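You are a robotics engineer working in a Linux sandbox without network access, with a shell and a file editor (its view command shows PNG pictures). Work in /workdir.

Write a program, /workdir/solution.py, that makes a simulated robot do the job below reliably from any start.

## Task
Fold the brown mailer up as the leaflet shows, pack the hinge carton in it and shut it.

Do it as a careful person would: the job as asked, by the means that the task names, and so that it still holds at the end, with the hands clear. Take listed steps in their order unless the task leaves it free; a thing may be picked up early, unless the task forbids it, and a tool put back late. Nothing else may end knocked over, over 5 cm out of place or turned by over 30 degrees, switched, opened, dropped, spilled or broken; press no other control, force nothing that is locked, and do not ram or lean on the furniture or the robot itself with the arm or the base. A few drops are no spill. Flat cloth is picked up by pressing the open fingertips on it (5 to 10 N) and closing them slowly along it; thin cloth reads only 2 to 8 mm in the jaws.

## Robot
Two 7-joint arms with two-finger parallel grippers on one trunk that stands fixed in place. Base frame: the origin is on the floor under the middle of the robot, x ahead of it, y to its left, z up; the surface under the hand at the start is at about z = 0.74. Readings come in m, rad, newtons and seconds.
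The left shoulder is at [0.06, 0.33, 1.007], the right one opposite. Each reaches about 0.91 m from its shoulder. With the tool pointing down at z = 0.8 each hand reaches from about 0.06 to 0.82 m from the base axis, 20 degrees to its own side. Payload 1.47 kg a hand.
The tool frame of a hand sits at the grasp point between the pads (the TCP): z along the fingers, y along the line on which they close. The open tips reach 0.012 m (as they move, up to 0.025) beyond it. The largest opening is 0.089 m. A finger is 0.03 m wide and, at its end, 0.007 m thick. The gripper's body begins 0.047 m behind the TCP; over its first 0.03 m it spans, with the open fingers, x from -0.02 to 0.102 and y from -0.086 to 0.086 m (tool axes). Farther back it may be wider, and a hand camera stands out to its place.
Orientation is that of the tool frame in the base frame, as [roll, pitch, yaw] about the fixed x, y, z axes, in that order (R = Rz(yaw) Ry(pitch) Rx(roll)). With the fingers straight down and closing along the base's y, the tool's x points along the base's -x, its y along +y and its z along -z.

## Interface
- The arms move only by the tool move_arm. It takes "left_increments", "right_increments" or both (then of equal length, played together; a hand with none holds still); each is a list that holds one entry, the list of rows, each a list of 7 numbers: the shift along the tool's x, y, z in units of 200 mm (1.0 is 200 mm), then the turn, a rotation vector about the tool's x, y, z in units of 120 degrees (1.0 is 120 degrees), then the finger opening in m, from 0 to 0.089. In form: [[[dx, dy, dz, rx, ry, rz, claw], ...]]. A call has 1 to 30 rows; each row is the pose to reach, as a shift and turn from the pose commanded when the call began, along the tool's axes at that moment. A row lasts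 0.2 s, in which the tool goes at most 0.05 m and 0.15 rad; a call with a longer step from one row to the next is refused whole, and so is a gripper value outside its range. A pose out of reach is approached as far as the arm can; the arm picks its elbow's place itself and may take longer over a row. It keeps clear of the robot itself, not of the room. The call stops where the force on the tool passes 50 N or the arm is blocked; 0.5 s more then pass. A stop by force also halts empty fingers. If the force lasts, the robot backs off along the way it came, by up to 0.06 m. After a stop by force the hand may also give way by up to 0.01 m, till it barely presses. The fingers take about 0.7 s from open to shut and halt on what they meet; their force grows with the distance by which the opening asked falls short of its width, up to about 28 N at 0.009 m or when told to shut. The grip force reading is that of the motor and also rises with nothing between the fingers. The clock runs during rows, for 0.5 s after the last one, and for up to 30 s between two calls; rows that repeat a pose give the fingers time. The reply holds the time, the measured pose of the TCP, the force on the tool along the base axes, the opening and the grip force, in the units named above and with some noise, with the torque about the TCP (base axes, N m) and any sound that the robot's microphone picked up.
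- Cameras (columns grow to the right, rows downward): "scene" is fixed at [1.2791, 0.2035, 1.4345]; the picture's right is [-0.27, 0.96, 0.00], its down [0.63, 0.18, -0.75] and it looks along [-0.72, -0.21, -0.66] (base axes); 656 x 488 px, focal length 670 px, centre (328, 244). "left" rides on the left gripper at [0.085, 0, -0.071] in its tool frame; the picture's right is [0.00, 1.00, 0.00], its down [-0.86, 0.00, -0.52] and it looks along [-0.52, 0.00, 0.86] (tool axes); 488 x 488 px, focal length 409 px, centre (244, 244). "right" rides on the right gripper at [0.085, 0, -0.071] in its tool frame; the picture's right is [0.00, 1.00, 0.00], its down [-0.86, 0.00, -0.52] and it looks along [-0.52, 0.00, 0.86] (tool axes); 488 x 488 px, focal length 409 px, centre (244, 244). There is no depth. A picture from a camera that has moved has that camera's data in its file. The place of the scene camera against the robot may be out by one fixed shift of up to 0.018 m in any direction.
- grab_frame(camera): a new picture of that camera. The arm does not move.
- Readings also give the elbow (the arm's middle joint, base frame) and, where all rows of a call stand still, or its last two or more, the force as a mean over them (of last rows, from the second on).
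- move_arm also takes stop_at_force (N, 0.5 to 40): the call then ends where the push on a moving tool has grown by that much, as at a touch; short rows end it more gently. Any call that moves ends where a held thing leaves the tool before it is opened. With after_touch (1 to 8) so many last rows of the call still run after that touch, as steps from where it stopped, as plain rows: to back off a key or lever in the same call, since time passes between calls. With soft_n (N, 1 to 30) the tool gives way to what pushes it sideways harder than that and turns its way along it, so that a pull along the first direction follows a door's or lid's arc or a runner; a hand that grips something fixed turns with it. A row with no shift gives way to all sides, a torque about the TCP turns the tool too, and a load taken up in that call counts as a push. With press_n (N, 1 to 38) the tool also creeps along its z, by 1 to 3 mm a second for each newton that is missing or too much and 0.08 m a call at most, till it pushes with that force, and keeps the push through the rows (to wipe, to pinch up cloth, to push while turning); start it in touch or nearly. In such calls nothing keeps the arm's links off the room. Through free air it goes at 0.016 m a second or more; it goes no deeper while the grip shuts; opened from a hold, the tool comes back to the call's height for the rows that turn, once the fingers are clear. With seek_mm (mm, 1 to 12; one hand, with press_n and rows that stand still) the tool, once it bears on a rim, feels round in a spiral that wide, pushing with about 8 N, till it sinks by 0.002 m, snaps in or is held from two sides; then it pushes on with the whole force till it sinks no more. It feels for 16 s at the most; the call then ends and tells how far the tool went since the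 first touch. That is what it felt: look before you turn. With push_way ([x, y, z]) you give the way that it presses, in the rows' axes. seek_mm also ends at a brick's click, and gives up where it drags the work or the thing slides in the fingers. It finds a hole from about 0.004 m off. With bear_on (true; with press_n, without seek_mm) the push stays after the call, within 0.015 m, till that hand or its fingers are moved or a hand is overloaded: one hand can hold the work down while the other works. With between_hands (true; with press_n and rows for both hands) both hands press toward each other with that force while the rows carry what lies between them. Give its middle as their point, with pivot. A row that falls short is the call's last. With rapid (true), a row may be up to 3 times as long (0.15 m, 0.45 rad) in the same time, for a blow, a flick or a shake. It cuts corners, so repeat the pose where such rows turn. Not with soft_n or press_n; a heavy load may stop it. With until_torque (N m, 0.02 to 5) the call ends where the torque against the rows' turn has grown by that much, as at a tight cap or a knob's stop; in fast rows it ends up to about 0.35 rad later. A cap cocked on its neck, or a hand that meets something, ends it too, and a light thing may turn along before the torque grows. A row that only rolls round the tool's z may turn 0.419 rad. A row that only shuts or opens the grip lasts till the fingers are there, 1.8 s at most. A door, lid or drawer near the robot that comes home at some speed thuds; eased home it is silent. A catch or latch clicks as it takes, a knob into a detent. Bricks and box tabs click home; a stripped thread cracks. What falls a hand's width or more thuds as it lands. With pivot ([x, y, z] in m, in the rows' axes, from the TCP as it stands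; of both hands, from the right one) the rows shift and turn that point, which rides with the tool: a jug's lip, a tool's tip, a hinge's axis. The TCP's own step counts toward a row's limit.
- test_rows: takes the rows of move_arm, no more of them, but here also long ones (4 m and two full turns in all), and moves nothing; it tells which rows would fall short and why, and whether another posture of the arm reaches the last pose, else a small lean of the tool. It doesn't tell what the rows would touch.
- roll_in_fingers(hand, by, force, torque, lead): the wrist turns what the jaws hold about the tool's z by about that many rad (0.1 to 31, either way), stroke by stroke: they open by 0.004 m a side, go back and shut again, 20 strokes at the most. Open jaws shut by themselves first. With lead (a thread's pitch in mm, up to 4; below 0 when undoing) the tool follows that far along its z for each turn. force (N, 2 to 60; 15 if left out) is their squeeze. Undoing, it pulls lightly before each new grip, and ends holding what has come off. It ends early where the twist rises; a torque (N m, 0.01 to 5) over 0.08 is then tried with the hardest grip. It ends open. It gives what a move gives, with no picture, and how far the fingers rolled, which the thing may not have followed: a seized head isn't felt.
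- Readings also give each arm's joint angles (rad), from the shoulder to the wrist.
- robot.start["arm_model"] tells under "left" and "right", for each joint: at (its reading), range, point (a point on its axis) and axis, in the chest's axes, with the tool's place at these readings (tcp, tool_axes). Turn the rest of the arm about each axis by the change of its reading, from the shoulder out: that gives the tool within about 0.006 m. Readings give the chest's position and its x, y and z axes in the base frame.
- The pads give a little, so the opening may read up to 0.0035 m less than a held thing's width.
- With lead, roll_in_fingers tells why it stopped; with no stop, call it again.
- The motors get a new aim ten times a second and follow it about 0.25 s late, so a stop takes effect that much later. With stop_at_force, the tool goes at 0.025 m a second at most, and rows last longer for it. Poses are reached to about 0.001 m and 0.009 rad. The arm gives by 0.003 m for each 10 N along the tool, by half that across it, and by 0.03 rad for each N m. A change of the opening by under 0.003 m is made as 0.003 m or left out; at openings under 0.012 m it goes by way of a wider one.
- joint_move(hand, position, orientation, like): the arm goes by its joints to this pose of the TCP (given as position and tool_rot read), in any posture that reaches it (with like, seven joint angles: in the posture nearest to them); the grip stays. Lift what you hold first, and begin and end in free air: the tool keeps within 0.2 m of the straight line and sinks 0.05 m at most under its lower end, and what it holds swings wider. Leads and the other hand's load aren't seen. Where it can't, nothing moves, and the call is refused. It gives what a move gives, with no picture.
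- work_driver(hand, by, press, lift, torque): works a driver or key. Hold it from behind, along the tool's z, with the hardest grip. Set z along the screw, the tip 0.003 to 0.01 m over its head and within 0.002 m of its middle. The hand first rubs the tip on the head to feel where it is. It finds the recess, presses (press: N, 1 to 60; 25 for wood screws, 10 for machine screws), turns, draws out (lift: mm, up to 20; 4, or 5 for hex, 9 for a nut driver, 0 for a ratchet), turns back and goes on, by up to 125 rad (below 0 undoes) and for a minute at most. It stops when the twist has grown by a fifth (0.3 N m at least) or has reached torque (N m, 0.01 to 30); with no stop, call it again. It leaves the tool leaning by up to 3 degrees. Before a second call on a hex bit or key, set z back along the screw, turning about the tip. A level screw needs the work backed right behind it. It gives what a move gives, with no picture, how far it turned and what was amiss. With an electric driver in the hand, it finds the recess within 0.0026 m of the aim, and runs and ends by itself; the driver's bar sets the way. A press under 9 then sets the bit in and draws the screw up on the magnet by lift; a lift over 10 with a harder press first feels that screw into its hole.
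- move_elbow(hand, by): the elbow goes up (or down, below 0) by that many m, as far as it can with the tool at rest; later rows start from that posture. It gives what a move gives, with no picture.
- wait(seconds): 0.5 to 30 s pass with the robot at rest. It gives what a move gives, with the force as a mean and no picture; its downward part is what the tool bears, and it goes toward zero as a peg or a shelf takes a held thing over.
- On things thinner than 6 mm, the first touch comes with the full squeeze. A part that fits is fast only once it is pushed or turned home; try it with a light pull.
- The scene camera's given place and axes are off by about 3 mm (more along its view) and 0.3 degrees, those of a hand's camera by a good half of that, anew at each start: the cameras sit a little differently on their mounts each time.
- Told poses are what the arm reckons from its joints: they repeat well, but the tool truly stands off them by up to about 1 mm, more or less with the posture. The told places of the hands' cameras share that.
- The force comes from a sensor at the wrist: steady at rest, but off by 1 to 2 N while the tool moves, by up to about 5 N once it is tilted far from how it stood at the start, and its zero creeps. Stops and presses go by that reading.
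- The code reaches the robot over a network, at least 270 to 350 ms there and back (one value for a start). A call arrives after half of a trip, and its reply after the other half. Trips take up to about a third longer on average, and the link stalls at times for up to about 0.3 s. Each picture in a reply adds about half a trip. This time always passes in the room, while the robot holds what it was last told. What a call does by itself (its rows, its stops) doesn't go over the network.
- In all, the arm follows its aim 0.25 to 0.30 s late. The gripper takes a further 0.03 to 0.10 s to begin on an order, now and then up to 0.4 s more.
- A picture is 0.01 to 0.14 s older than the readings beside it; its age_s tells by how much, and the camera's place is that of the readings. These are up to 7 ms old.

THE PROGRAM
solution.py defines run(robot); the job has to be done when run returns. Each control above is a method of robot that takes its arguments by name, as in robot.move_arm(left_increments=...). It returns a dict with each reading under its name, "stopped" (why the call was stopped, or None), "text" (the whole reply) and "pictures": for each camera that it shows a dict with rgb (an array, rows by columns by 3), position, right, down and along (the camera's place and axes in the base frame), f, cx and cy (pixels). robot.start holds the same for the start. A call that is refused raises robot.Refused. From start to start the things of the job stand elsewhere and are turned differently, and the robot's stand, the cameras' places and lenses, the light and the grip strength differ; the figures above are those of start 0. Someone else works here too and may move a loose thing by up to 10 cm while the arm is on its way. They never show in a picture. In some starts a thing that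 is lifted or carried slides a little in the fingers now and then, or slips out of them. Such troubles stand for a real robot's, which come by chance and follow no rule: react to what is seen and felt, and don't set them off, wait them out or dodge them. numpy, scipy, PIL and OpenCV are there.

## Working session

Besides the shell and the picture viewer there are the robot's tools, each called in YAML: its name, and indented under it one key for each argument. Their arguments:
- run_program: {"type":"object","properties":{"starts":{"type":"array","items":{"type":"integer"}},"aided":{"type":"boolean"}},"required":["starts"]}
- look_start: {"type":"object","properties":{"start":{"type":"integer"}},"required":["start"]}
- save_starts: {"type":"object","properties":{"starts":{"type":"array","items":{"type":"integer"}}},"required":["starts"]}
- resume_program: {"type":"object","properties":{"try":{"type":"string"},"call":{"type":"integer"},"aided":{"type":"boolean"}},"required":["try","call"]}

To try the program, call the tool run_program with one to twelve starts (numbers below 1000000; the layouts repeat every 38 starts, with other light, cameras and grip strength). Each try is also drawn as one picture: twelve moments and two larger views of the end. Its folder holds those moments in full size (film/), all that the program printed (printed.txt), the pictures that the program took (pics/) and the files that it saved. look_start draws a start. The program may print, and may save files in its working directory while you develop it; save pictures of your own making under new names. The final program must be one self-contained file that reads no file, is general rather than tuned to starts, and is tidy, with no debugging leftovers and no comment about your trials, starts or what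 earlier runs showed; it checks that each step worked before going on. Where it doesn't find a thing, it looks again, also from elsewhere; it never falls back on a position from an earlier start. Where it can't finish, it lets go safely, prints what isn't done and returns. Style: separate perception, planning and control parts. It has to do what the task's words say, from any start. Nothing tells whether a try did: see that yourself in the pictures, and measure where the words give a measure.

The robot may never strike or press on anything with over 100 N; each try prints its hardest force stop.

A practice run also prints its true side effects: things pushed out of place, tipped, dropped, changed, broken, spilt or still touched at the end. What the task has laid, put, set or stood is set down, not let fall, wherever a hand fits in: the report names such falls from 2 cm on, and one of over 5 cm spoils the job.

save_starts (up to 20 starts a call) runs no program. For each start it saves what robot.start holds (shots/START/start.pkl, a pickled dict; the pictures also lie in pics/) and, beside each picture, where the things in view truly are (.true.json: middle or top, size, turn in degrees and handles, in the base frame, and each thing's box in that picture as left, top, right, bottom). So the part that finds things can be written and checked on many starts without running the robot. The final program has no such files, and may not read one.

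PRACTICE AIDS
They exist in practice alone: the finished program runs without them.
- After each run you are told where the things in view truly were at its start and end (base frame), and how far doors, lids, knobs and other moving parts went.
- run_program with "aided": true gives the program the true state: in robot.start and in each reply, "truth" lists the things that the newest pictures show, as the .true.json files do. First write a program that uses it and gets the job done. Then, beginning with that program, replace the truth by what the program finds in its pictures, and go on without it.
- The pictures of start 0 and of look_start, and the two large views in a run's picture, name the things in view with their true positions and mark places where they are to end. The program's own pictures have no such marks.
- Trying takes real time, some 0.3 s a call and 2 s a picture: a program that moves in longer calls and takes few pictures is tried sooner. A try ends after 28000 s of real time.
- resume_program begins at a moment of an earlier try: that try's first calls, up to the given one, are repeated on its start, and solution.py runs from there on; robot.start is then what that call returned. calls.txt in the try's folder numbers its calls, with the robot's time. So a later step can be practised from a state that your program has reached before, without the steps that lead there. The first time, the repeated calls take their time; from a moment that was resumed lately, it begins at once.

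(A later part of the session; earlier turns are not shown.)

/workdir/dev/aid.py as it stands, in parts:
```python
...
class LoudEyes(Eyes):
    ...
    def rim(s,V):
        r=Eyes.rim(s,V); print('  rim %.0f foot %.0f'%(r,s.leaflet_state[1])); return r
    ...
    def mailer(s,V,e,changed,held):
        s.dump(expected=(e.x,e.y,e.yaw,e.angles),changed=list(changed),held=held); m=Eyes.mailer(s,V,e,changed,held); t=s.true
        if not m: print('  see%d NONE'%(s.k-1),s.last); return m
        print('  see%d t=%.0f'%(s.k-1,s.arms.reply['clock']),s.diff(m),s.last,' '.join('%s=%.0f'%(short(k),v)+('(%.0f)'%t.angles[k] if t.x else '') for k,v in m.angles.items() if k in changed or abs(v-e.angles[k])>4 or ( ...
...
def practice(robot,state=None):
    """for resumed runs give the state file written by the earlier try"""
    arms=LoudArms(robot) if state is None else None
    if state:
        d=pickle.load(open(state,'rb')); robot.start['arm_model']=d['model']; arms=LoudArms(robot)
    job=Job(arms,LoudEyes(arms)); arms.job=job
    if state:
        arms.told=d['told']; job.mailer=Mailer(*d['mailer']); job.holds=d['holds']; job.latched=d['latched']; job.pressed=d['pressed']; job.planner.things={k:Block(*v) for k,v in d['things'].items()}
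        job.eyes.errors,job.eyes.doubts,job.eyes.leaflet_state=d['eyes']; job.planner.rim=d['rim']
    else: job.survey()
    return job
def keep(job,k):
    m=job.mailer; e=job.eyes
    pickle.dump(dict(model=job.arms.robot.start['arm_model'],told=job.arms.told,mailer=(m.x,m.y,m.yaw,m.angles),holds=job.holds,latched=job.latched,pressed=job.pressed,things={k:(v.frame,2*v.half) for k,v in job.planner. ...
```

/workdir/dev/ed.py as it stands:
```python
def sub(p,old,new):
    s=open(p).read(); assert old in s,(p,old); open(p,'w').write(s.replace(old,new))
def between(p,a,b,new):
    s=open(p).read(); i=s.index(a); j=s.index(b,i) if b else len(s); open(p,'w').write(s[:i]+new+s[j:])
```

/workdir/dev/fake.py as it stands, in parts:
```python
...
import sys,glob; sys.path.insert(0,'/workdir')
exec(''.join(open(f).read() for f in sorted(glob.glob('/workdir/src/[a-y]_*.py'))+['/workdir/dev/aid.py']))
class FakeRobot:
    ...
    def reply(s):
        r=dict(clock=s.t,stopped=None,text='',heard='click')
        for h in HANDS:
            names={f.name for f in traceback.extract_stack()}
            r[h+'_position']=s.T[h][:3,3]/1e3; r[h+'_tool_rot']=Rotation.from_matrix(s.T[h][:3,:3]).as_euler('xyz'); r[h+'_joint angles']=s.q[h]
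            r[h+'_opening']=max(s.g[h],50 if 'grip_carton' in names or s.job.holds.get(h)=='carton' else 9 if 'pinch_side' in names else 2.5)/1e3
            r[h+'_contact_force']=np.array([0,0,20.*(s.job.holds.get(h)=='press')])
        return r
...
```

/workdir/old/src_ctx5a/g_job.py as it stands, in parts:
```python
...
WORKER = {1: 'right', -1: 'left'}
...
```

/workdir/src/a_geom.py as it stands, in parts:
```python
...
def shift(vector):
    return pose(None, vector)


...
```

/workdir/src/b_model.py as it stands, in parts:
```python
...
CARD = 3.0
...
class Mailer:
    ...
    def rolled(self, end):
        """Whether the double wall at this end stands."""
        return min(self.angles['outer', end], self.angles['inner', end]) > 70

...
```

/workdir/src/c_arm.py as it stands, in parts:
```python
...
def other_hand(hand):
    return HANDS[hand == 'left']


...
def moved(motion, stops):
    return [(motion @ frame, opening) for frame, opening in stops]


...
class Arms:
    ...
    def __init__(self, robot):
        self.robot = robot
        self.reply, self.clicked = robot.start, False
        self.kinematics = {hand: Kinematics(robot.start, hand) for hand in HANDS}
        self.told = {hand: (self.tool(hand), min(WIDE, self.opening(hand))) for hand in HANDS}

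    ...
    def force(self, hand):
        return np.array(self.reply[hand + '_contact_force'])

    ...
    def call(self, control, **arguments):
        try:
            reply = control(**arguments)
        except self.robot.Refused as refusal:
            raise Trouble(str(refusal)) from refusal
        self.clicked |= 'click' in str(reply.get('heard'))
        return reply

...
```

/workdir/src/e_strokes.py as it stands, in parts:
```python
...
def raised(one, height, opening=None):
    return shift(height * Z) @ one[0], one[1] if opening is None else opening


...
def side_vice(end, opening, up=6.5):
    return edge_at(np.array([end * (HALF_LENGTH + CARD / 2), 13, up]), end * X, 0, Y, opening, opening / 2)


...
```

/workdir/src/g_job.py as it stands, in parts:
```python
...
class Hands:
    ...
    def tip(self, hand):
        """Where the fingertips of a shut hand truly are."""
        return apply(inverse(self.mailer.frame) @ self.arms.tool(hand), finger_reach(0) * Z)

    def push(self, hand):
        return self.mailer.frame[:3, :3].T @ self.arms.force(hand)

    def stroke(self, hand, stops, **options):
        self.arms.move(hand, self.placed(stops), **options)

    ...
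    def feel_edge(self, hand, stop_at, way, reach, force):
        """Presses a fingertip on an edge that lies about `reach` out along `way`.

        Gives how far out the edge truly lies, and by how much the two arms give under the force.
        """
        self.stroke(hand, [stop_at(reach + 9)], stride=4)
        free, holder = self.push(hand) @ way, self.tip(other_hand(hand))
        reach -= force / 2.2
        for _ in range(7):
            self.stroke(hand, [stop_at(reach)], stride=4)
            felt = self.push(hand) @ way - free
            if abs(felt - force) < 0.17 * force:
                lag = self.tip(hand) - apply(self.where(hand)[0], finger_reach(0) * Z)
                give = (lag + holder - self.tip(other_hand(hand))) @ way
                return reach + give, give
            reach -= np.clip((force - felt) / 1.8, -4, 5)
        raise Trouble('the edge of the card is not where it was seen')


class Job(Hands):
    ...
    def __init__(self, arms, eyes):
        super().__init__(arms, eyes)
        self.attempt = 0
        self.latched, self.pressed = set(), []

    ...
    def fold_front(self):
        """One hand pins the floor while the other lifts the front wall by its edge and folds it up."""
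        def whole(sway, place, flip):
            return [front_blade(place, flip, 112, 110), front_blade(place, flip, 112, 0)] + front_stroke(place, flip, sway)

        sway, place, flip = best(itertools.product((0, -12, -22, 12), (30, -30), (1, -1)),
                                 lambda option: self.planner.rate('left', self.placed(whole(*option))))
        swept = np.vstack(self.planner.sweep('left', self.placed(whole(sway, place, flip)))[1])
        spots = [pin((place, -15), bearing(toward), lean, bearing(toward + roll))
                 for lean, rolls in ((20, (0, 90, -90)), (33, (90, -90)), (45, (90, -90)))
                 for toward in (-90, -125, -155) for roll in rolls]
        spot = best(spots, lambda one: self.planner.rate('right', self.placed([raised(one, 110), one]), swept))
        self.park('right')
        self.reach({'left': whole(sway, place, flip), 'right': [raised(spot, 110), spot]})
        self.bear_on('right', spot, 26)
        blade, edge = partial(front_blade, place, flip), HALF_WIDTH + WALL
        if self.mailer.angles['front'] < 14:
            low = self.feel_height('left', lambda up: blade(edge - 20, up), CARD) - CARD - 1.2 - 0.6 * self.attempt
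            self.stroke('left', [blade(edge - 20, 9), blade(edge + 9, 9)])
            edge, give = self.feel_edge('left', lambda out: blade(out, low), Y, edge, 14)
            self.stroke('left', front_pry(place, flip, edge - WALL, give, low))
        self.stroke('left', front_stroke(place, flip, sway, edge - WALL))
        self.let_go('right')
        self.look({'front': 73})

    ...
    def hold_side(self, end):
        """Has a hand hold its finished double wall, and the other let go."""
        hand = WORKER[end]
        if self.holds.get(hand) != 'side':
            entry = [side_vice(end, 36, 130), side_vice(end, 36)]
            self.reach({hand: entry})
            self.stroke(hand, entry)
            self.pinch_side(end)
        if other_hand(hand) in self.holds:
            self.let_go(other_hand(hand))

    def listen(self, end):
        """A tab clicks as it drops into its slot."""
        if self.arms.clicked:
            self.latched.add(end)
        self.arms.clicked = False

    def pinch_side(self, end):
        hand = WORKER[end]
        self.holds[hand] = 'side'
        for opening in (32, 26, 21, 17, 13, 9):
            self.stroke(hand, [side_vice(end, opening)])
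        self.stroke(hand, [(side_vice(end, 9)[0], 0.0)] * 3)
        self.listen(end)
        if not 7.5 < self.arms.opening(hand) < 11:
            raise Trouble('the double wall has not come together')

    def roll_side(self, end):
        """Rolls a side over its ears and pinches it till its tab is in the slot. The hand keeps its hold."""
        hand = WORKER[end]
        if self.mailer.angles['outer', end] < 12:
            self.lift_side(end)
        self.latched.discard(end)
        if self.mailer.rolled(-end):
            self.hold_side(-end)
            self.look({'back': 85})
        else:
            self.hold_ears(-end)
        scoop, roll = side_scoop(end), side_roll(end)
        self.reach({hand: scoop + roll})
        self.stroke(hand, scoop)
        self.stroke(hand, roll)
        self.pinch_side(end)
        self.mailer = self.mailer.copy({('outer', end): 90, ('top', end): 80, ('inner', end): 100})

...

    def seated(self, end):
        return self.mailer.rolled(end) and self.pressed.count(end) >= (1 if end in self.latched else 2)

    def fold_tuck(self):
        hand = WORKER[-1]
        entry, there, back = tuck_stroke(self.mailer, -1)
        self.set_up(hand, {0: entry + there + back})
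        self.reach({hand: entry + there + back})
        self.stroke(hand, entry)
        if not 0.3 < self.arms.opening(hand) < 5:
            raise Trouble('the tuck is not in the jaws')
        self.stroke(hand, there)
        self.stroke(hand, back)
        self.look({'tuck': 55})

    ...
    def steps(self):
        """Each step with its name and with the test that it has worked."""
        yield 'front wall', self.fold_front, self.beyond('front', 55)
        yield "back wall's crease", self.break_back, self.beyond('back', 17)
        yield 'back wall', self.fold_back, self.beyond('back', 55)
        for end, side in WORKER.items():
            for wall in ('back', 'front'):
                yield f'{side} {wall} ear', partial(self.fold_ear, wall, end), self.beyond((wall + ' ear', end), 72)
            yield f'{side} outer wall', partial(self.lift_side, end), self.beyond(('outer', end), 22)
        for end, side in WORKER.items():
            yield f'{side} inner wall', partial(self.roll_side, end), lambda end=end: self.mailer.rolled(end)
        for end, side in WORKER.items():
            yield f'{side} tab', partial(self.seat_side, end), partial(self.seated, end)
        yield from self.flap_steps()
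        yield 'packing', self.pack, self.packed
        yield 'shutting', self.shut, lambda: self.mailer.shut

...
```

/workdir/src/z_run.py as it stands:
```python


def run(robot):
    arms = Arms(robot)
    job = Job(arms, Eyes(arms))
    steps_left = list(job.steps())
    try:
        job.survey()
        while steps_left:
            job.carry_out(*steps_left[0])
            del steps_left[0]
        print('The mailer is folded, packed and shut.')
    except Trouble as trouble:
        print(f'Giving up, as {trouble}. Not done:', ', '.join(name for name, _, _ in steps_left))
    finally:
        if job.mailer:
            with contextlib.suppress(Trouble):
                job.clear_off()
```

```bash
cd /workdir && sed -n '/^-- 9/,/^-- 13/p' runs/049_start48/log.txt | cut -c1-170
```

```text
-- 9 right inner wall t=362
   366 l[-177.8  -61.3  258.7] F[-0.5 -0.  -0.5] g0.0 box [ 0.8 -0.8] 0 t0 
   374 l[-83.   -2.7  40.7] F[-0.2 -5.9 14.5] g0.0 box [0.8 0.2] -1 t0 back=88 be-=91
   375 l[-82.8  -2.7  40.7] F[ 0.  -3.3 17. ] g0.0 box [0.8 0.2] -1 t0 
   376 l[-82.7  -2.6  40.5] F[-0.6 -2.4 20.1] g0.0 box [0.8 0.2] -1 t0 fe-=92
   379 r[ 40.5  52.6 136.2] F[ 0.4 -0.1  0.1] g20.0/0N box [0.8 0.2] -1 t0 
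   381 r[ 41.6  52.8 148.8] F[ 0.4 -0.1  0. ] g87.9 box [0.8 0.2] -1 t0 
  see17 t=383 err -0.4 0.0 0.3 1559/0.85/1.0 front=90(90) back=87(88) (479 90 -91) 
   387 r[178.1 -57.5 257.7] F[ 0.4 -0.2  0.1] g0.0 box [ 0.4 -0. ] -0 t0 
   396 r[80.2 25.2 88.8] F[ 2.1 -0.3  0.5] g0.0 box [ 0.4 -0. ] -0 t1 be+=90 o+=90 t+=18 i+=4
   402 r[69.6 12.6 26. ] F[-1.  -0.   1.4] g47.3/1N box [ 0.4 -0. ] -0 t0 fe+=90 t+=99 i+=27
   404 r[69.3 13.9  7.4] F[ 2.8 -1.1  4.7] g44.7/2N box [ 0.4 -0. ] -0 t0 i+=49
   406 r[74.7 14.3  6.9] F[ 2.2 -0.1  2.8] g32.5/1N box [ 0.4 -0. ] -0 t0 i+=57
   407 r[76.8 14.5  7.9] F[1.5 0.2 3.9] g27.3/5N box [ 0.4 -0. ] -0 t0 i+=60
   409 r[79.  14.1  7.6] F[ 1.  -0.2  4.1] g23.1/7N box [ 0.4 -0. ] -0 t0 t+=87 i+=77
   411 r[81.6 14.   6.4] F[ 0.4 -0.5  1.1] g17.9/2N STOP stopped in row 1 (right hand): the held thing left the tool; the commanded pose  box [ 0.4 -0. ] -0 t0 t+=76 i+=9
   412 r[81.5 13.7  6.4] F[1.4 0.4 0.3] g17.9/2N box [-0.6 -0. ] -0 t0 
   414 r[82.6 13.3  6.8] F[0.8 0.  0.4] g13.5/5N box [-0.6 -0. ] -0 t0 t+=71 i+=104 be-=93
   416 r[85.1 13.5  6.7] F[-0.3 -0.2 -0.4] g9.6/1N STOP stopped in row 1 (right hand): the held thing left the tool; the commanded pose  box [-0.6 -0. ] -0 t0 t+=79 i+=10
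   418 r[85.9 12.7  6.5] F[-0.2  0.1 -0.2] g9.6/2N box [ 0.4 -1. ] -0 t0 
   420 r[86.2 12.6  6.9] F[ 0.2 -0.1 -0.1] g9.1/28N box [ 0.4 -1. ] -0 t0 be-=92
-- 10 left inner wall t=420
   422 l[-82.4   2.3 173.2] F[-0.3 -0.3 -0.6] g0.0 box [ 0.4 -1. ] -0 t0 back=85
   424 l[-82.    3.6 184.6] F[-0.6  0.2 -0.7] g87.6 box [ 0.4 -1. ] -0 t0 
  see18 t=426 err -1.2 -0.3 0.4 1513/0.77/1.1 back=84(84) (478 91 -91) 
   430 l[-176.9  -60.9  258.2] F[-0.6  0.1 -0.3] g0.0 box [1.2 0.3] -0 t0 fe-=90 be-=88
   439 l[-80.7  24.5  89.3] F[-1.2  0.3  0. ] g0.0 box [1.2 0.3] -0 t0 o-=90 t-=16 i-=3
   445 l[-70.   12.9  26.9] F[0.1 0.1 1.5] g48.1/1N box [1.2 0.3] -0 t0 front=88 t-=92 i-=33
   447 l[-67.7  12.3   7. ] F[0.3 0.2 0.9] g43.9/1N box [1.2 0.3] -0 t0 i-=45
   449 l[-73.3  12.    6.2] F[-0.4  0.1 -0.9] g33.3/2N box [1.2 0.3] -0 t0 o-=89 i-=60
   450 l[-76.8  12.8   6.3] F[-0.7 -0.2 -0.6] g26.5/1N STOP stopped in row 1 (left hand): the held thing left the tool; the commanded pose i HEARD click box [1.2 0.3] -0 
   451 l[-76.8  12.8   6.2] F[-0.5 -0.4 -0.5] g26.5/1N box [1.2 0.3] -0 t0 back=87
   453 l[-79.2  12.2   6.6] F[-1.   0.2 -0.5] g20.8/1N box [1.2 0.3] -0 t1 t-=80 i-=87
   454 l[-80.7  12.6   6.2] F[ 0.1  0.  -0.6] g18.7/5N box [0.2 0.3] -0 t1 t-=77 i-=92
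   456 l[-83.   12.6   5.9] F[ 0.6 -0.2 -0.7] g13.5/3N box [1.2 0.3] -0 t0 t-=71 i-=104
   457 l[-84.7  13.1   6.1] F[ 0.1  0.2 -0.6] g9.6/1N STOP stopped in row 1 (left hand): the held thing left the tool; the commanded pose i box [1.2 0.3] -0 t0 t-=76
   458 l[-84.7  13.    5.9] F[-0.   0.3 -0.7] g9.6/1N box [1.2 0.3] -0 t0 
   460 l[-84.8  12.9   6. ] F[-0.2  0.1 -0.6] g9.1/27N box [1.2 0.3] -0 t0 
-- 11 right tab t=460
   463 r[85.6  9.8 67.7] F[ 0.2 -0.1  0.1] g0.0 box [1.2 0.3] -0 t0 i+=99
   464 r[85.2 10.  59.1] F[ 0.2  0.1 -0.1] g0.0 box [1.2 0.3] -0 t0 
   466 r[86.1  9.5 56.5] F[-0.3  0.5  5.2] g0.0 box [1.2 0.3] -0 t0 
   467 r[85.1  9.5 55.4] F[ 1.2 -3.1 11.3] g0.0 box [1.2 0.3] -0 t0 t+=88 i+=91
   468 r[85.3  9.5 55.4] F[ 0.2  0.6 11. ] g0.0 box [1.2 0.3] -0 t0 
   469 r[85.   9.6 55.3] F[ 0.8 -1.3 12.9] g0.0 box [1.2 0.3] -0 t0 
   471 r[ 86.    9.5 129.3] F[ 0.3 -0.4 -0.7] g0.0 box [1.2 0.3] -0 t0 t+=90 i+=89
   472 r[ 85.5  10.  141.6] F[ 0.1 -0.1 -0.2] g87.6 box [1.2 0.3] -0 t0 
  see19 t=475 err -1.7 0.1 0.3 1102/0.91/0.9 o+=89(89) (478 92 -91) 
   479 r[179.  -58.3 258.4] F[ 0.4  0.  -0.1] g35.6/0N box [ 1.7 -0.1] -0 t0 
   483 r[71.5 13.7 53.4] F[ 1.2 -0.1  0.5] g35.6/0N STOP stopped in row 4 (right hand): the force on the tool passed its limit at 50 N (t box [ 0.7 -0.1] -0 t0 
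Trouble with the right tab: stopped in row 4 (right hand): the force on the tool passed its limit at 50 N (the readings are from after the stop); the commanded pose is no
   485 r[ 70.8  13.5 173.7] F[ 0.2 -0.1 -0.4] g35.6/0N box [ 1.7 -0.1] -0 t0 
   488 l[-84.   12.6 129.8] F[-0.3  0.1 -0.7] g59.5 box [ 0.7 -0.1] -0 t0 i-=102
   493 l[-287.6  -81.7  358.4] F[-0.2 -0.1 -0.6] g87.6 box [ 0.7 -0.1] -0 t0 
   498 r[472.9 -72.6 359.3] F[ 0.  -0.1 -0.2] g88.4 box [ 0.7 -0.1] -0 t0 
  see20 t=501 err -0.3 -0.5 0.2 2211/0.93/0.8  (477 91 -91) 
   505 r[178.5 -56.2 258.5] F[0.4 0.  0.2] g36.4/0N box [0.3 0.5] -0 t0 
  see21 t=507 err 1.5 -1.1 0.2 1685/0.96/0.8  (477 90 -91) 
   512 r[71.6 13.   7.4] F[ 0.3 -0.3 -0.1] g36.4/0N box [-10.7   2.4] 1 t0 
   514 r[73.2 12.9  7. ] F[ 0.3 -0.2 -0.1] g32.5/0N box [-10.7   2.4] 1 t0 
   516 r[76.9 12.9  6.8] F[ 0.1 -0.2 -0.2] g26.5/0N box [-10.7   2.4] 1 t0 
   518 r[79.5 13.3  6.5] F[ 0.1 -0.2 -0.1] g21.3/0N box [-10.7   2.4] 1 t0 
   519 r[81.1 13.   6.3] F[ 0.2 -0.2 -0.1] g17.2/0N box [-7.7  3.4] 1 t0 
   521 r[83.  13.4  6.4] F[ 0.3 -0.2 -0.3] g13.3/0N box [-3.7  3.5] -0 t0 
   522 r[85.3 12.3  6.7] F[ 0.1 -0.4  0.1] g9.1/2N box [-0.7  2.5] -0 t0 
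   524 r[85.3 12.4  6.6] F[ 0.2 -0.2 -0.2] g9.1/28N box [-0.7  2.5] -0 t0 
   527 r[84.6 10.  67.2] F[ 0.2  0.  -0.3] g0.0 box [0.3 2.5] -0 t0 
   528 r[84.6  9.5 58.9] F[ 0.2 -0.3 -0.2] g0.0 box [0.3 2.5] -0 t0 
   530 r[85.1  8.7 55.5] F[ 0.4 -0.8  8. ] g0.0 box [0.3 2.5] -0 t0 
   531 r[84.6  8.7 55.1] F[ 1.9 -3.9 16.8] g0.0 box [0.3 2.5] -0 t0 t+=93 i+=87
   532 r[84.5  8.8 55.1] F[ 1.2 -2.9 18. ] g0.0 box [0.3 2.5] -0 t0 
   534 r[ 85.1   9.5 129.4] F[ 0.1 -0.1 -0.5] g0.0 box [0.3 2.5] -0 t0 
   535 r[ 85.1   9.8 141.6] F[ 0.2  0.  -0.4] g87.6 box [0.3 2.5] -0 t0 
  see22 t=538 err -0.2 -0.4 -0.0 2156/0.94/0.8 o+=91(89) (480 91 -91) 
-- 12 left tab t=538
   542 l[-177.   -64.7  258.2] F[-0.3 -0.1 -0.8] g36.4/0N box [0.2 0.4] 0 t0 
  see23 t=544 err -1.1 0.1 0.1 1610/0.90/0.9  (480 92 -91) 
   549 l[-71.5  12.8   7. ] F[-0.1 -0.2 -0.5] g36.4/0N box [2.2 0.5] 0 t0 
   550 l[-73.6  12.8   6.1] F[-0.2 -0.4 -0.7] g32.0/0N box [3.2 0.5] 0 t0 
   551 l[-76.5  12.8   5.8] F[ 0.  -0.4 -0.8] g26.0/0N box [4.2 0.5] 0 t0 
   552 l[-79.1  12.5   6.1] F[ 0.  -0.4 -0.6] g21.3/0N box [4.2 0.5] 0 t0 
   554 l[-80.6  12.3   5.9] F[-0.1 -0.4 -0.5] g17.2/0N box [4.2 0.5] 0 t0 
   555 l[-83.4  12.6   6.1] F[-0.1 -0.2 -0.8] g13.3/1N box [3.2 0.5] 0 t0 t-=78
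   556 l[-84.8  12.9   6.2] F[-0.3 -0.1 -0.7] g9.1/2N box [1.2 0.5] 0 t0 
   558 l[-84.7  12.8   6.2] F[-0.1 -0.1 -0.6] g9.1/28N box [1.2 0.5] 0 t0 
   561 l[-84.9   9.4  67.3] F[ 0.1  0.1 -0.6] g0.0 box [1.2 0.5] 0 t0 i-=100
   563 l[-84.7  10.   58.5] F[-0.1  0.1 -0.2] g0.0 box [1.2 0.5] 0 t0 
   564 l[-85.3   8.2  55.1] F[-0.5 -0.5  4.5] g0.0 HEARD click box [1.2 0.5] 0 t0 back=89 t-=81 i-=98
   565 l[-84.9   8.2  54.2] F[-0.  -4.4 11.9] g0.0 box [1.2 0.5] 0 t0 t-=88 i-=92
   566 l[-84.7   8.2  54.2] F[ 0.2  0.3 10.7] g0.0 box [1.2 0.5] 0 t0 
   567 l[-84.5   8.2  54.1] F[ 0.  -0.4 12.7] g0.0 box [1.2 0.5] 0 t0 
   569 l[-85.2   9.2 130.3] F[ 0.1 -0.1 -0.2] g0.0 box [0.2 0.4] 0 t0 
   571 l[-85.    9.5 141.7] F[-0.1 -0.1 -0.7] g87.9 box [0.2 0.4] 0 t0 
  see24 t=574 err 0.1 -0.1 0.2 2361/0.89/0.8 o-=90(89) (480 91 -91) 
-- 13 tuck t=574
```

```bash
cd /workdir && python - <<'E'
exec(open('dev/ed.py').read())
J='src/g_job.py'; S='src/e_strokes.py'; A='src/c_arm.py'
sub(J,"""        Gives how far out the edge truly lies, and by how much the two arms give under the force.
        \"\"\"
        self.stroke(hand, [stop_at(reach + 9)], stride=4)
        free, holder = self.push(hand) @ way, self.tip(other_hand(hand))
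""","""        The fingertip comes in a little high, so as not to catch on the table's rim. Gives how far out the edge
        truly lies, and by how much the two arms give under the force.
        \"\"\"
        self.stroke(hand, [raised(stop_at(reach + 9), 2.2)], stride=4)
        free, holder = self.push(hand) @ way, self.tip(other_hand(hand))
        self.stroke(hand, [raised(stop_at(reach + 2), 2.2)] + [stop_at(reach + 2)] * 2, stride=4)
""")
sub(J,"- CARD - 1.2 - 0.6 * self.attempt","- CARD - (1.2, 1.8, 0.0)[self.attempt % 3]")
sub(J,"entry = [side_vice(end, 36, 130), side_vice(end, 36)]","entry = moved(shift(12 * end * X), [side_vice(end, 42, 130), side_vice(end, 42)])")
between(J,"    def listen(self","    def pinch_side(","")
sub(J,"        self.listen(end)\n","")
sub(J,"        self.latched.discard(end)\n","")
sub(J,"self.latched, self.pressed = set(), []","self.pressed = []")
between(J,"    def seated(self","    def fold_tuck(",'''    def seated(self, end, presses):
        """One press will do if both tabs have been heard to drop into their slots."""
        return self.mailer.rolled(end) and self.pressed.count(end) >= (1 if self.arms.clicks > 1 else presses)

''')
sub(J,"""        for end, side in WORKER.items():
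            yield f'{side} tab', partial(self.seat_side, end), partial(self.seated, end)
""","""        for presses, (end, side) in itertools.product((1, 2), WORKER.items()):
            yield f'{side} tab', partial(self.seat_side, end), partial(self.seated, end, presses)
""")
sub(A,"self.reply, self.clicked = robot.start, False","self.reply, self.clicks = robot.start, 0")
sub(A,"self.clicked |= 'click' in str(reply.get('heard'))","self.clicks += str(reply.get('heard')).count('click')")
sub('src/z_run.py',"', '.join(name for name, _, _ in steps_left))","', '.join(dict.fromkeys(name for name, _, _ in steps_left)))")
sub('dev/aid.py',"job.latched=d['latched']","arms.clicks=d.get('clicks',2); job.eyes.worked=d.get('worked',set())")
sub('dev/aid.py',"latched=job.latched","clicks=job.arms.clicks,worked=e.worked")
E
grep -h "HEARD" runs/04[789]*/log.txt | sed 's/.*HEARD//; s/box.*//' | sort | uniq -c; OMP_NUM_THREADS=1 python dev/fake.py 29; ./mk.sh e18
```

```text
     62  click 
survey t=14 ['outlook:-inf'] [] 29 t=561 jumps 72 cpu 11 0(611, 126, 1) 1(480, 131, -75) 3(480, 141, -90) 18['drag r lean 30 [-77. 105.]', 'drag l lean 30 [-77. 105.]']
```

```bash
cd /workdir && cat mk.sh final.sh && wc -l src/*.py
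```

```text
#!/bin/sh
cd /workdir; cat src/[a-y]_*.py dev/aid.py dev/$1.py > solution.py; python -c "import solution"
#!/bin/sh
cd /workdir; cat src/[a-z]_*.py > solution.py; python -c "import solution"
    94 src/a_geom.py
   131 src/b_model.py
   243 src/c_arm.py
   394 src/d_sight.py
   293 src/e_strokes.py
   235 src/f_planner.py
   644 src/g_job.py
    18 src/z_run.py
  2052 total
```

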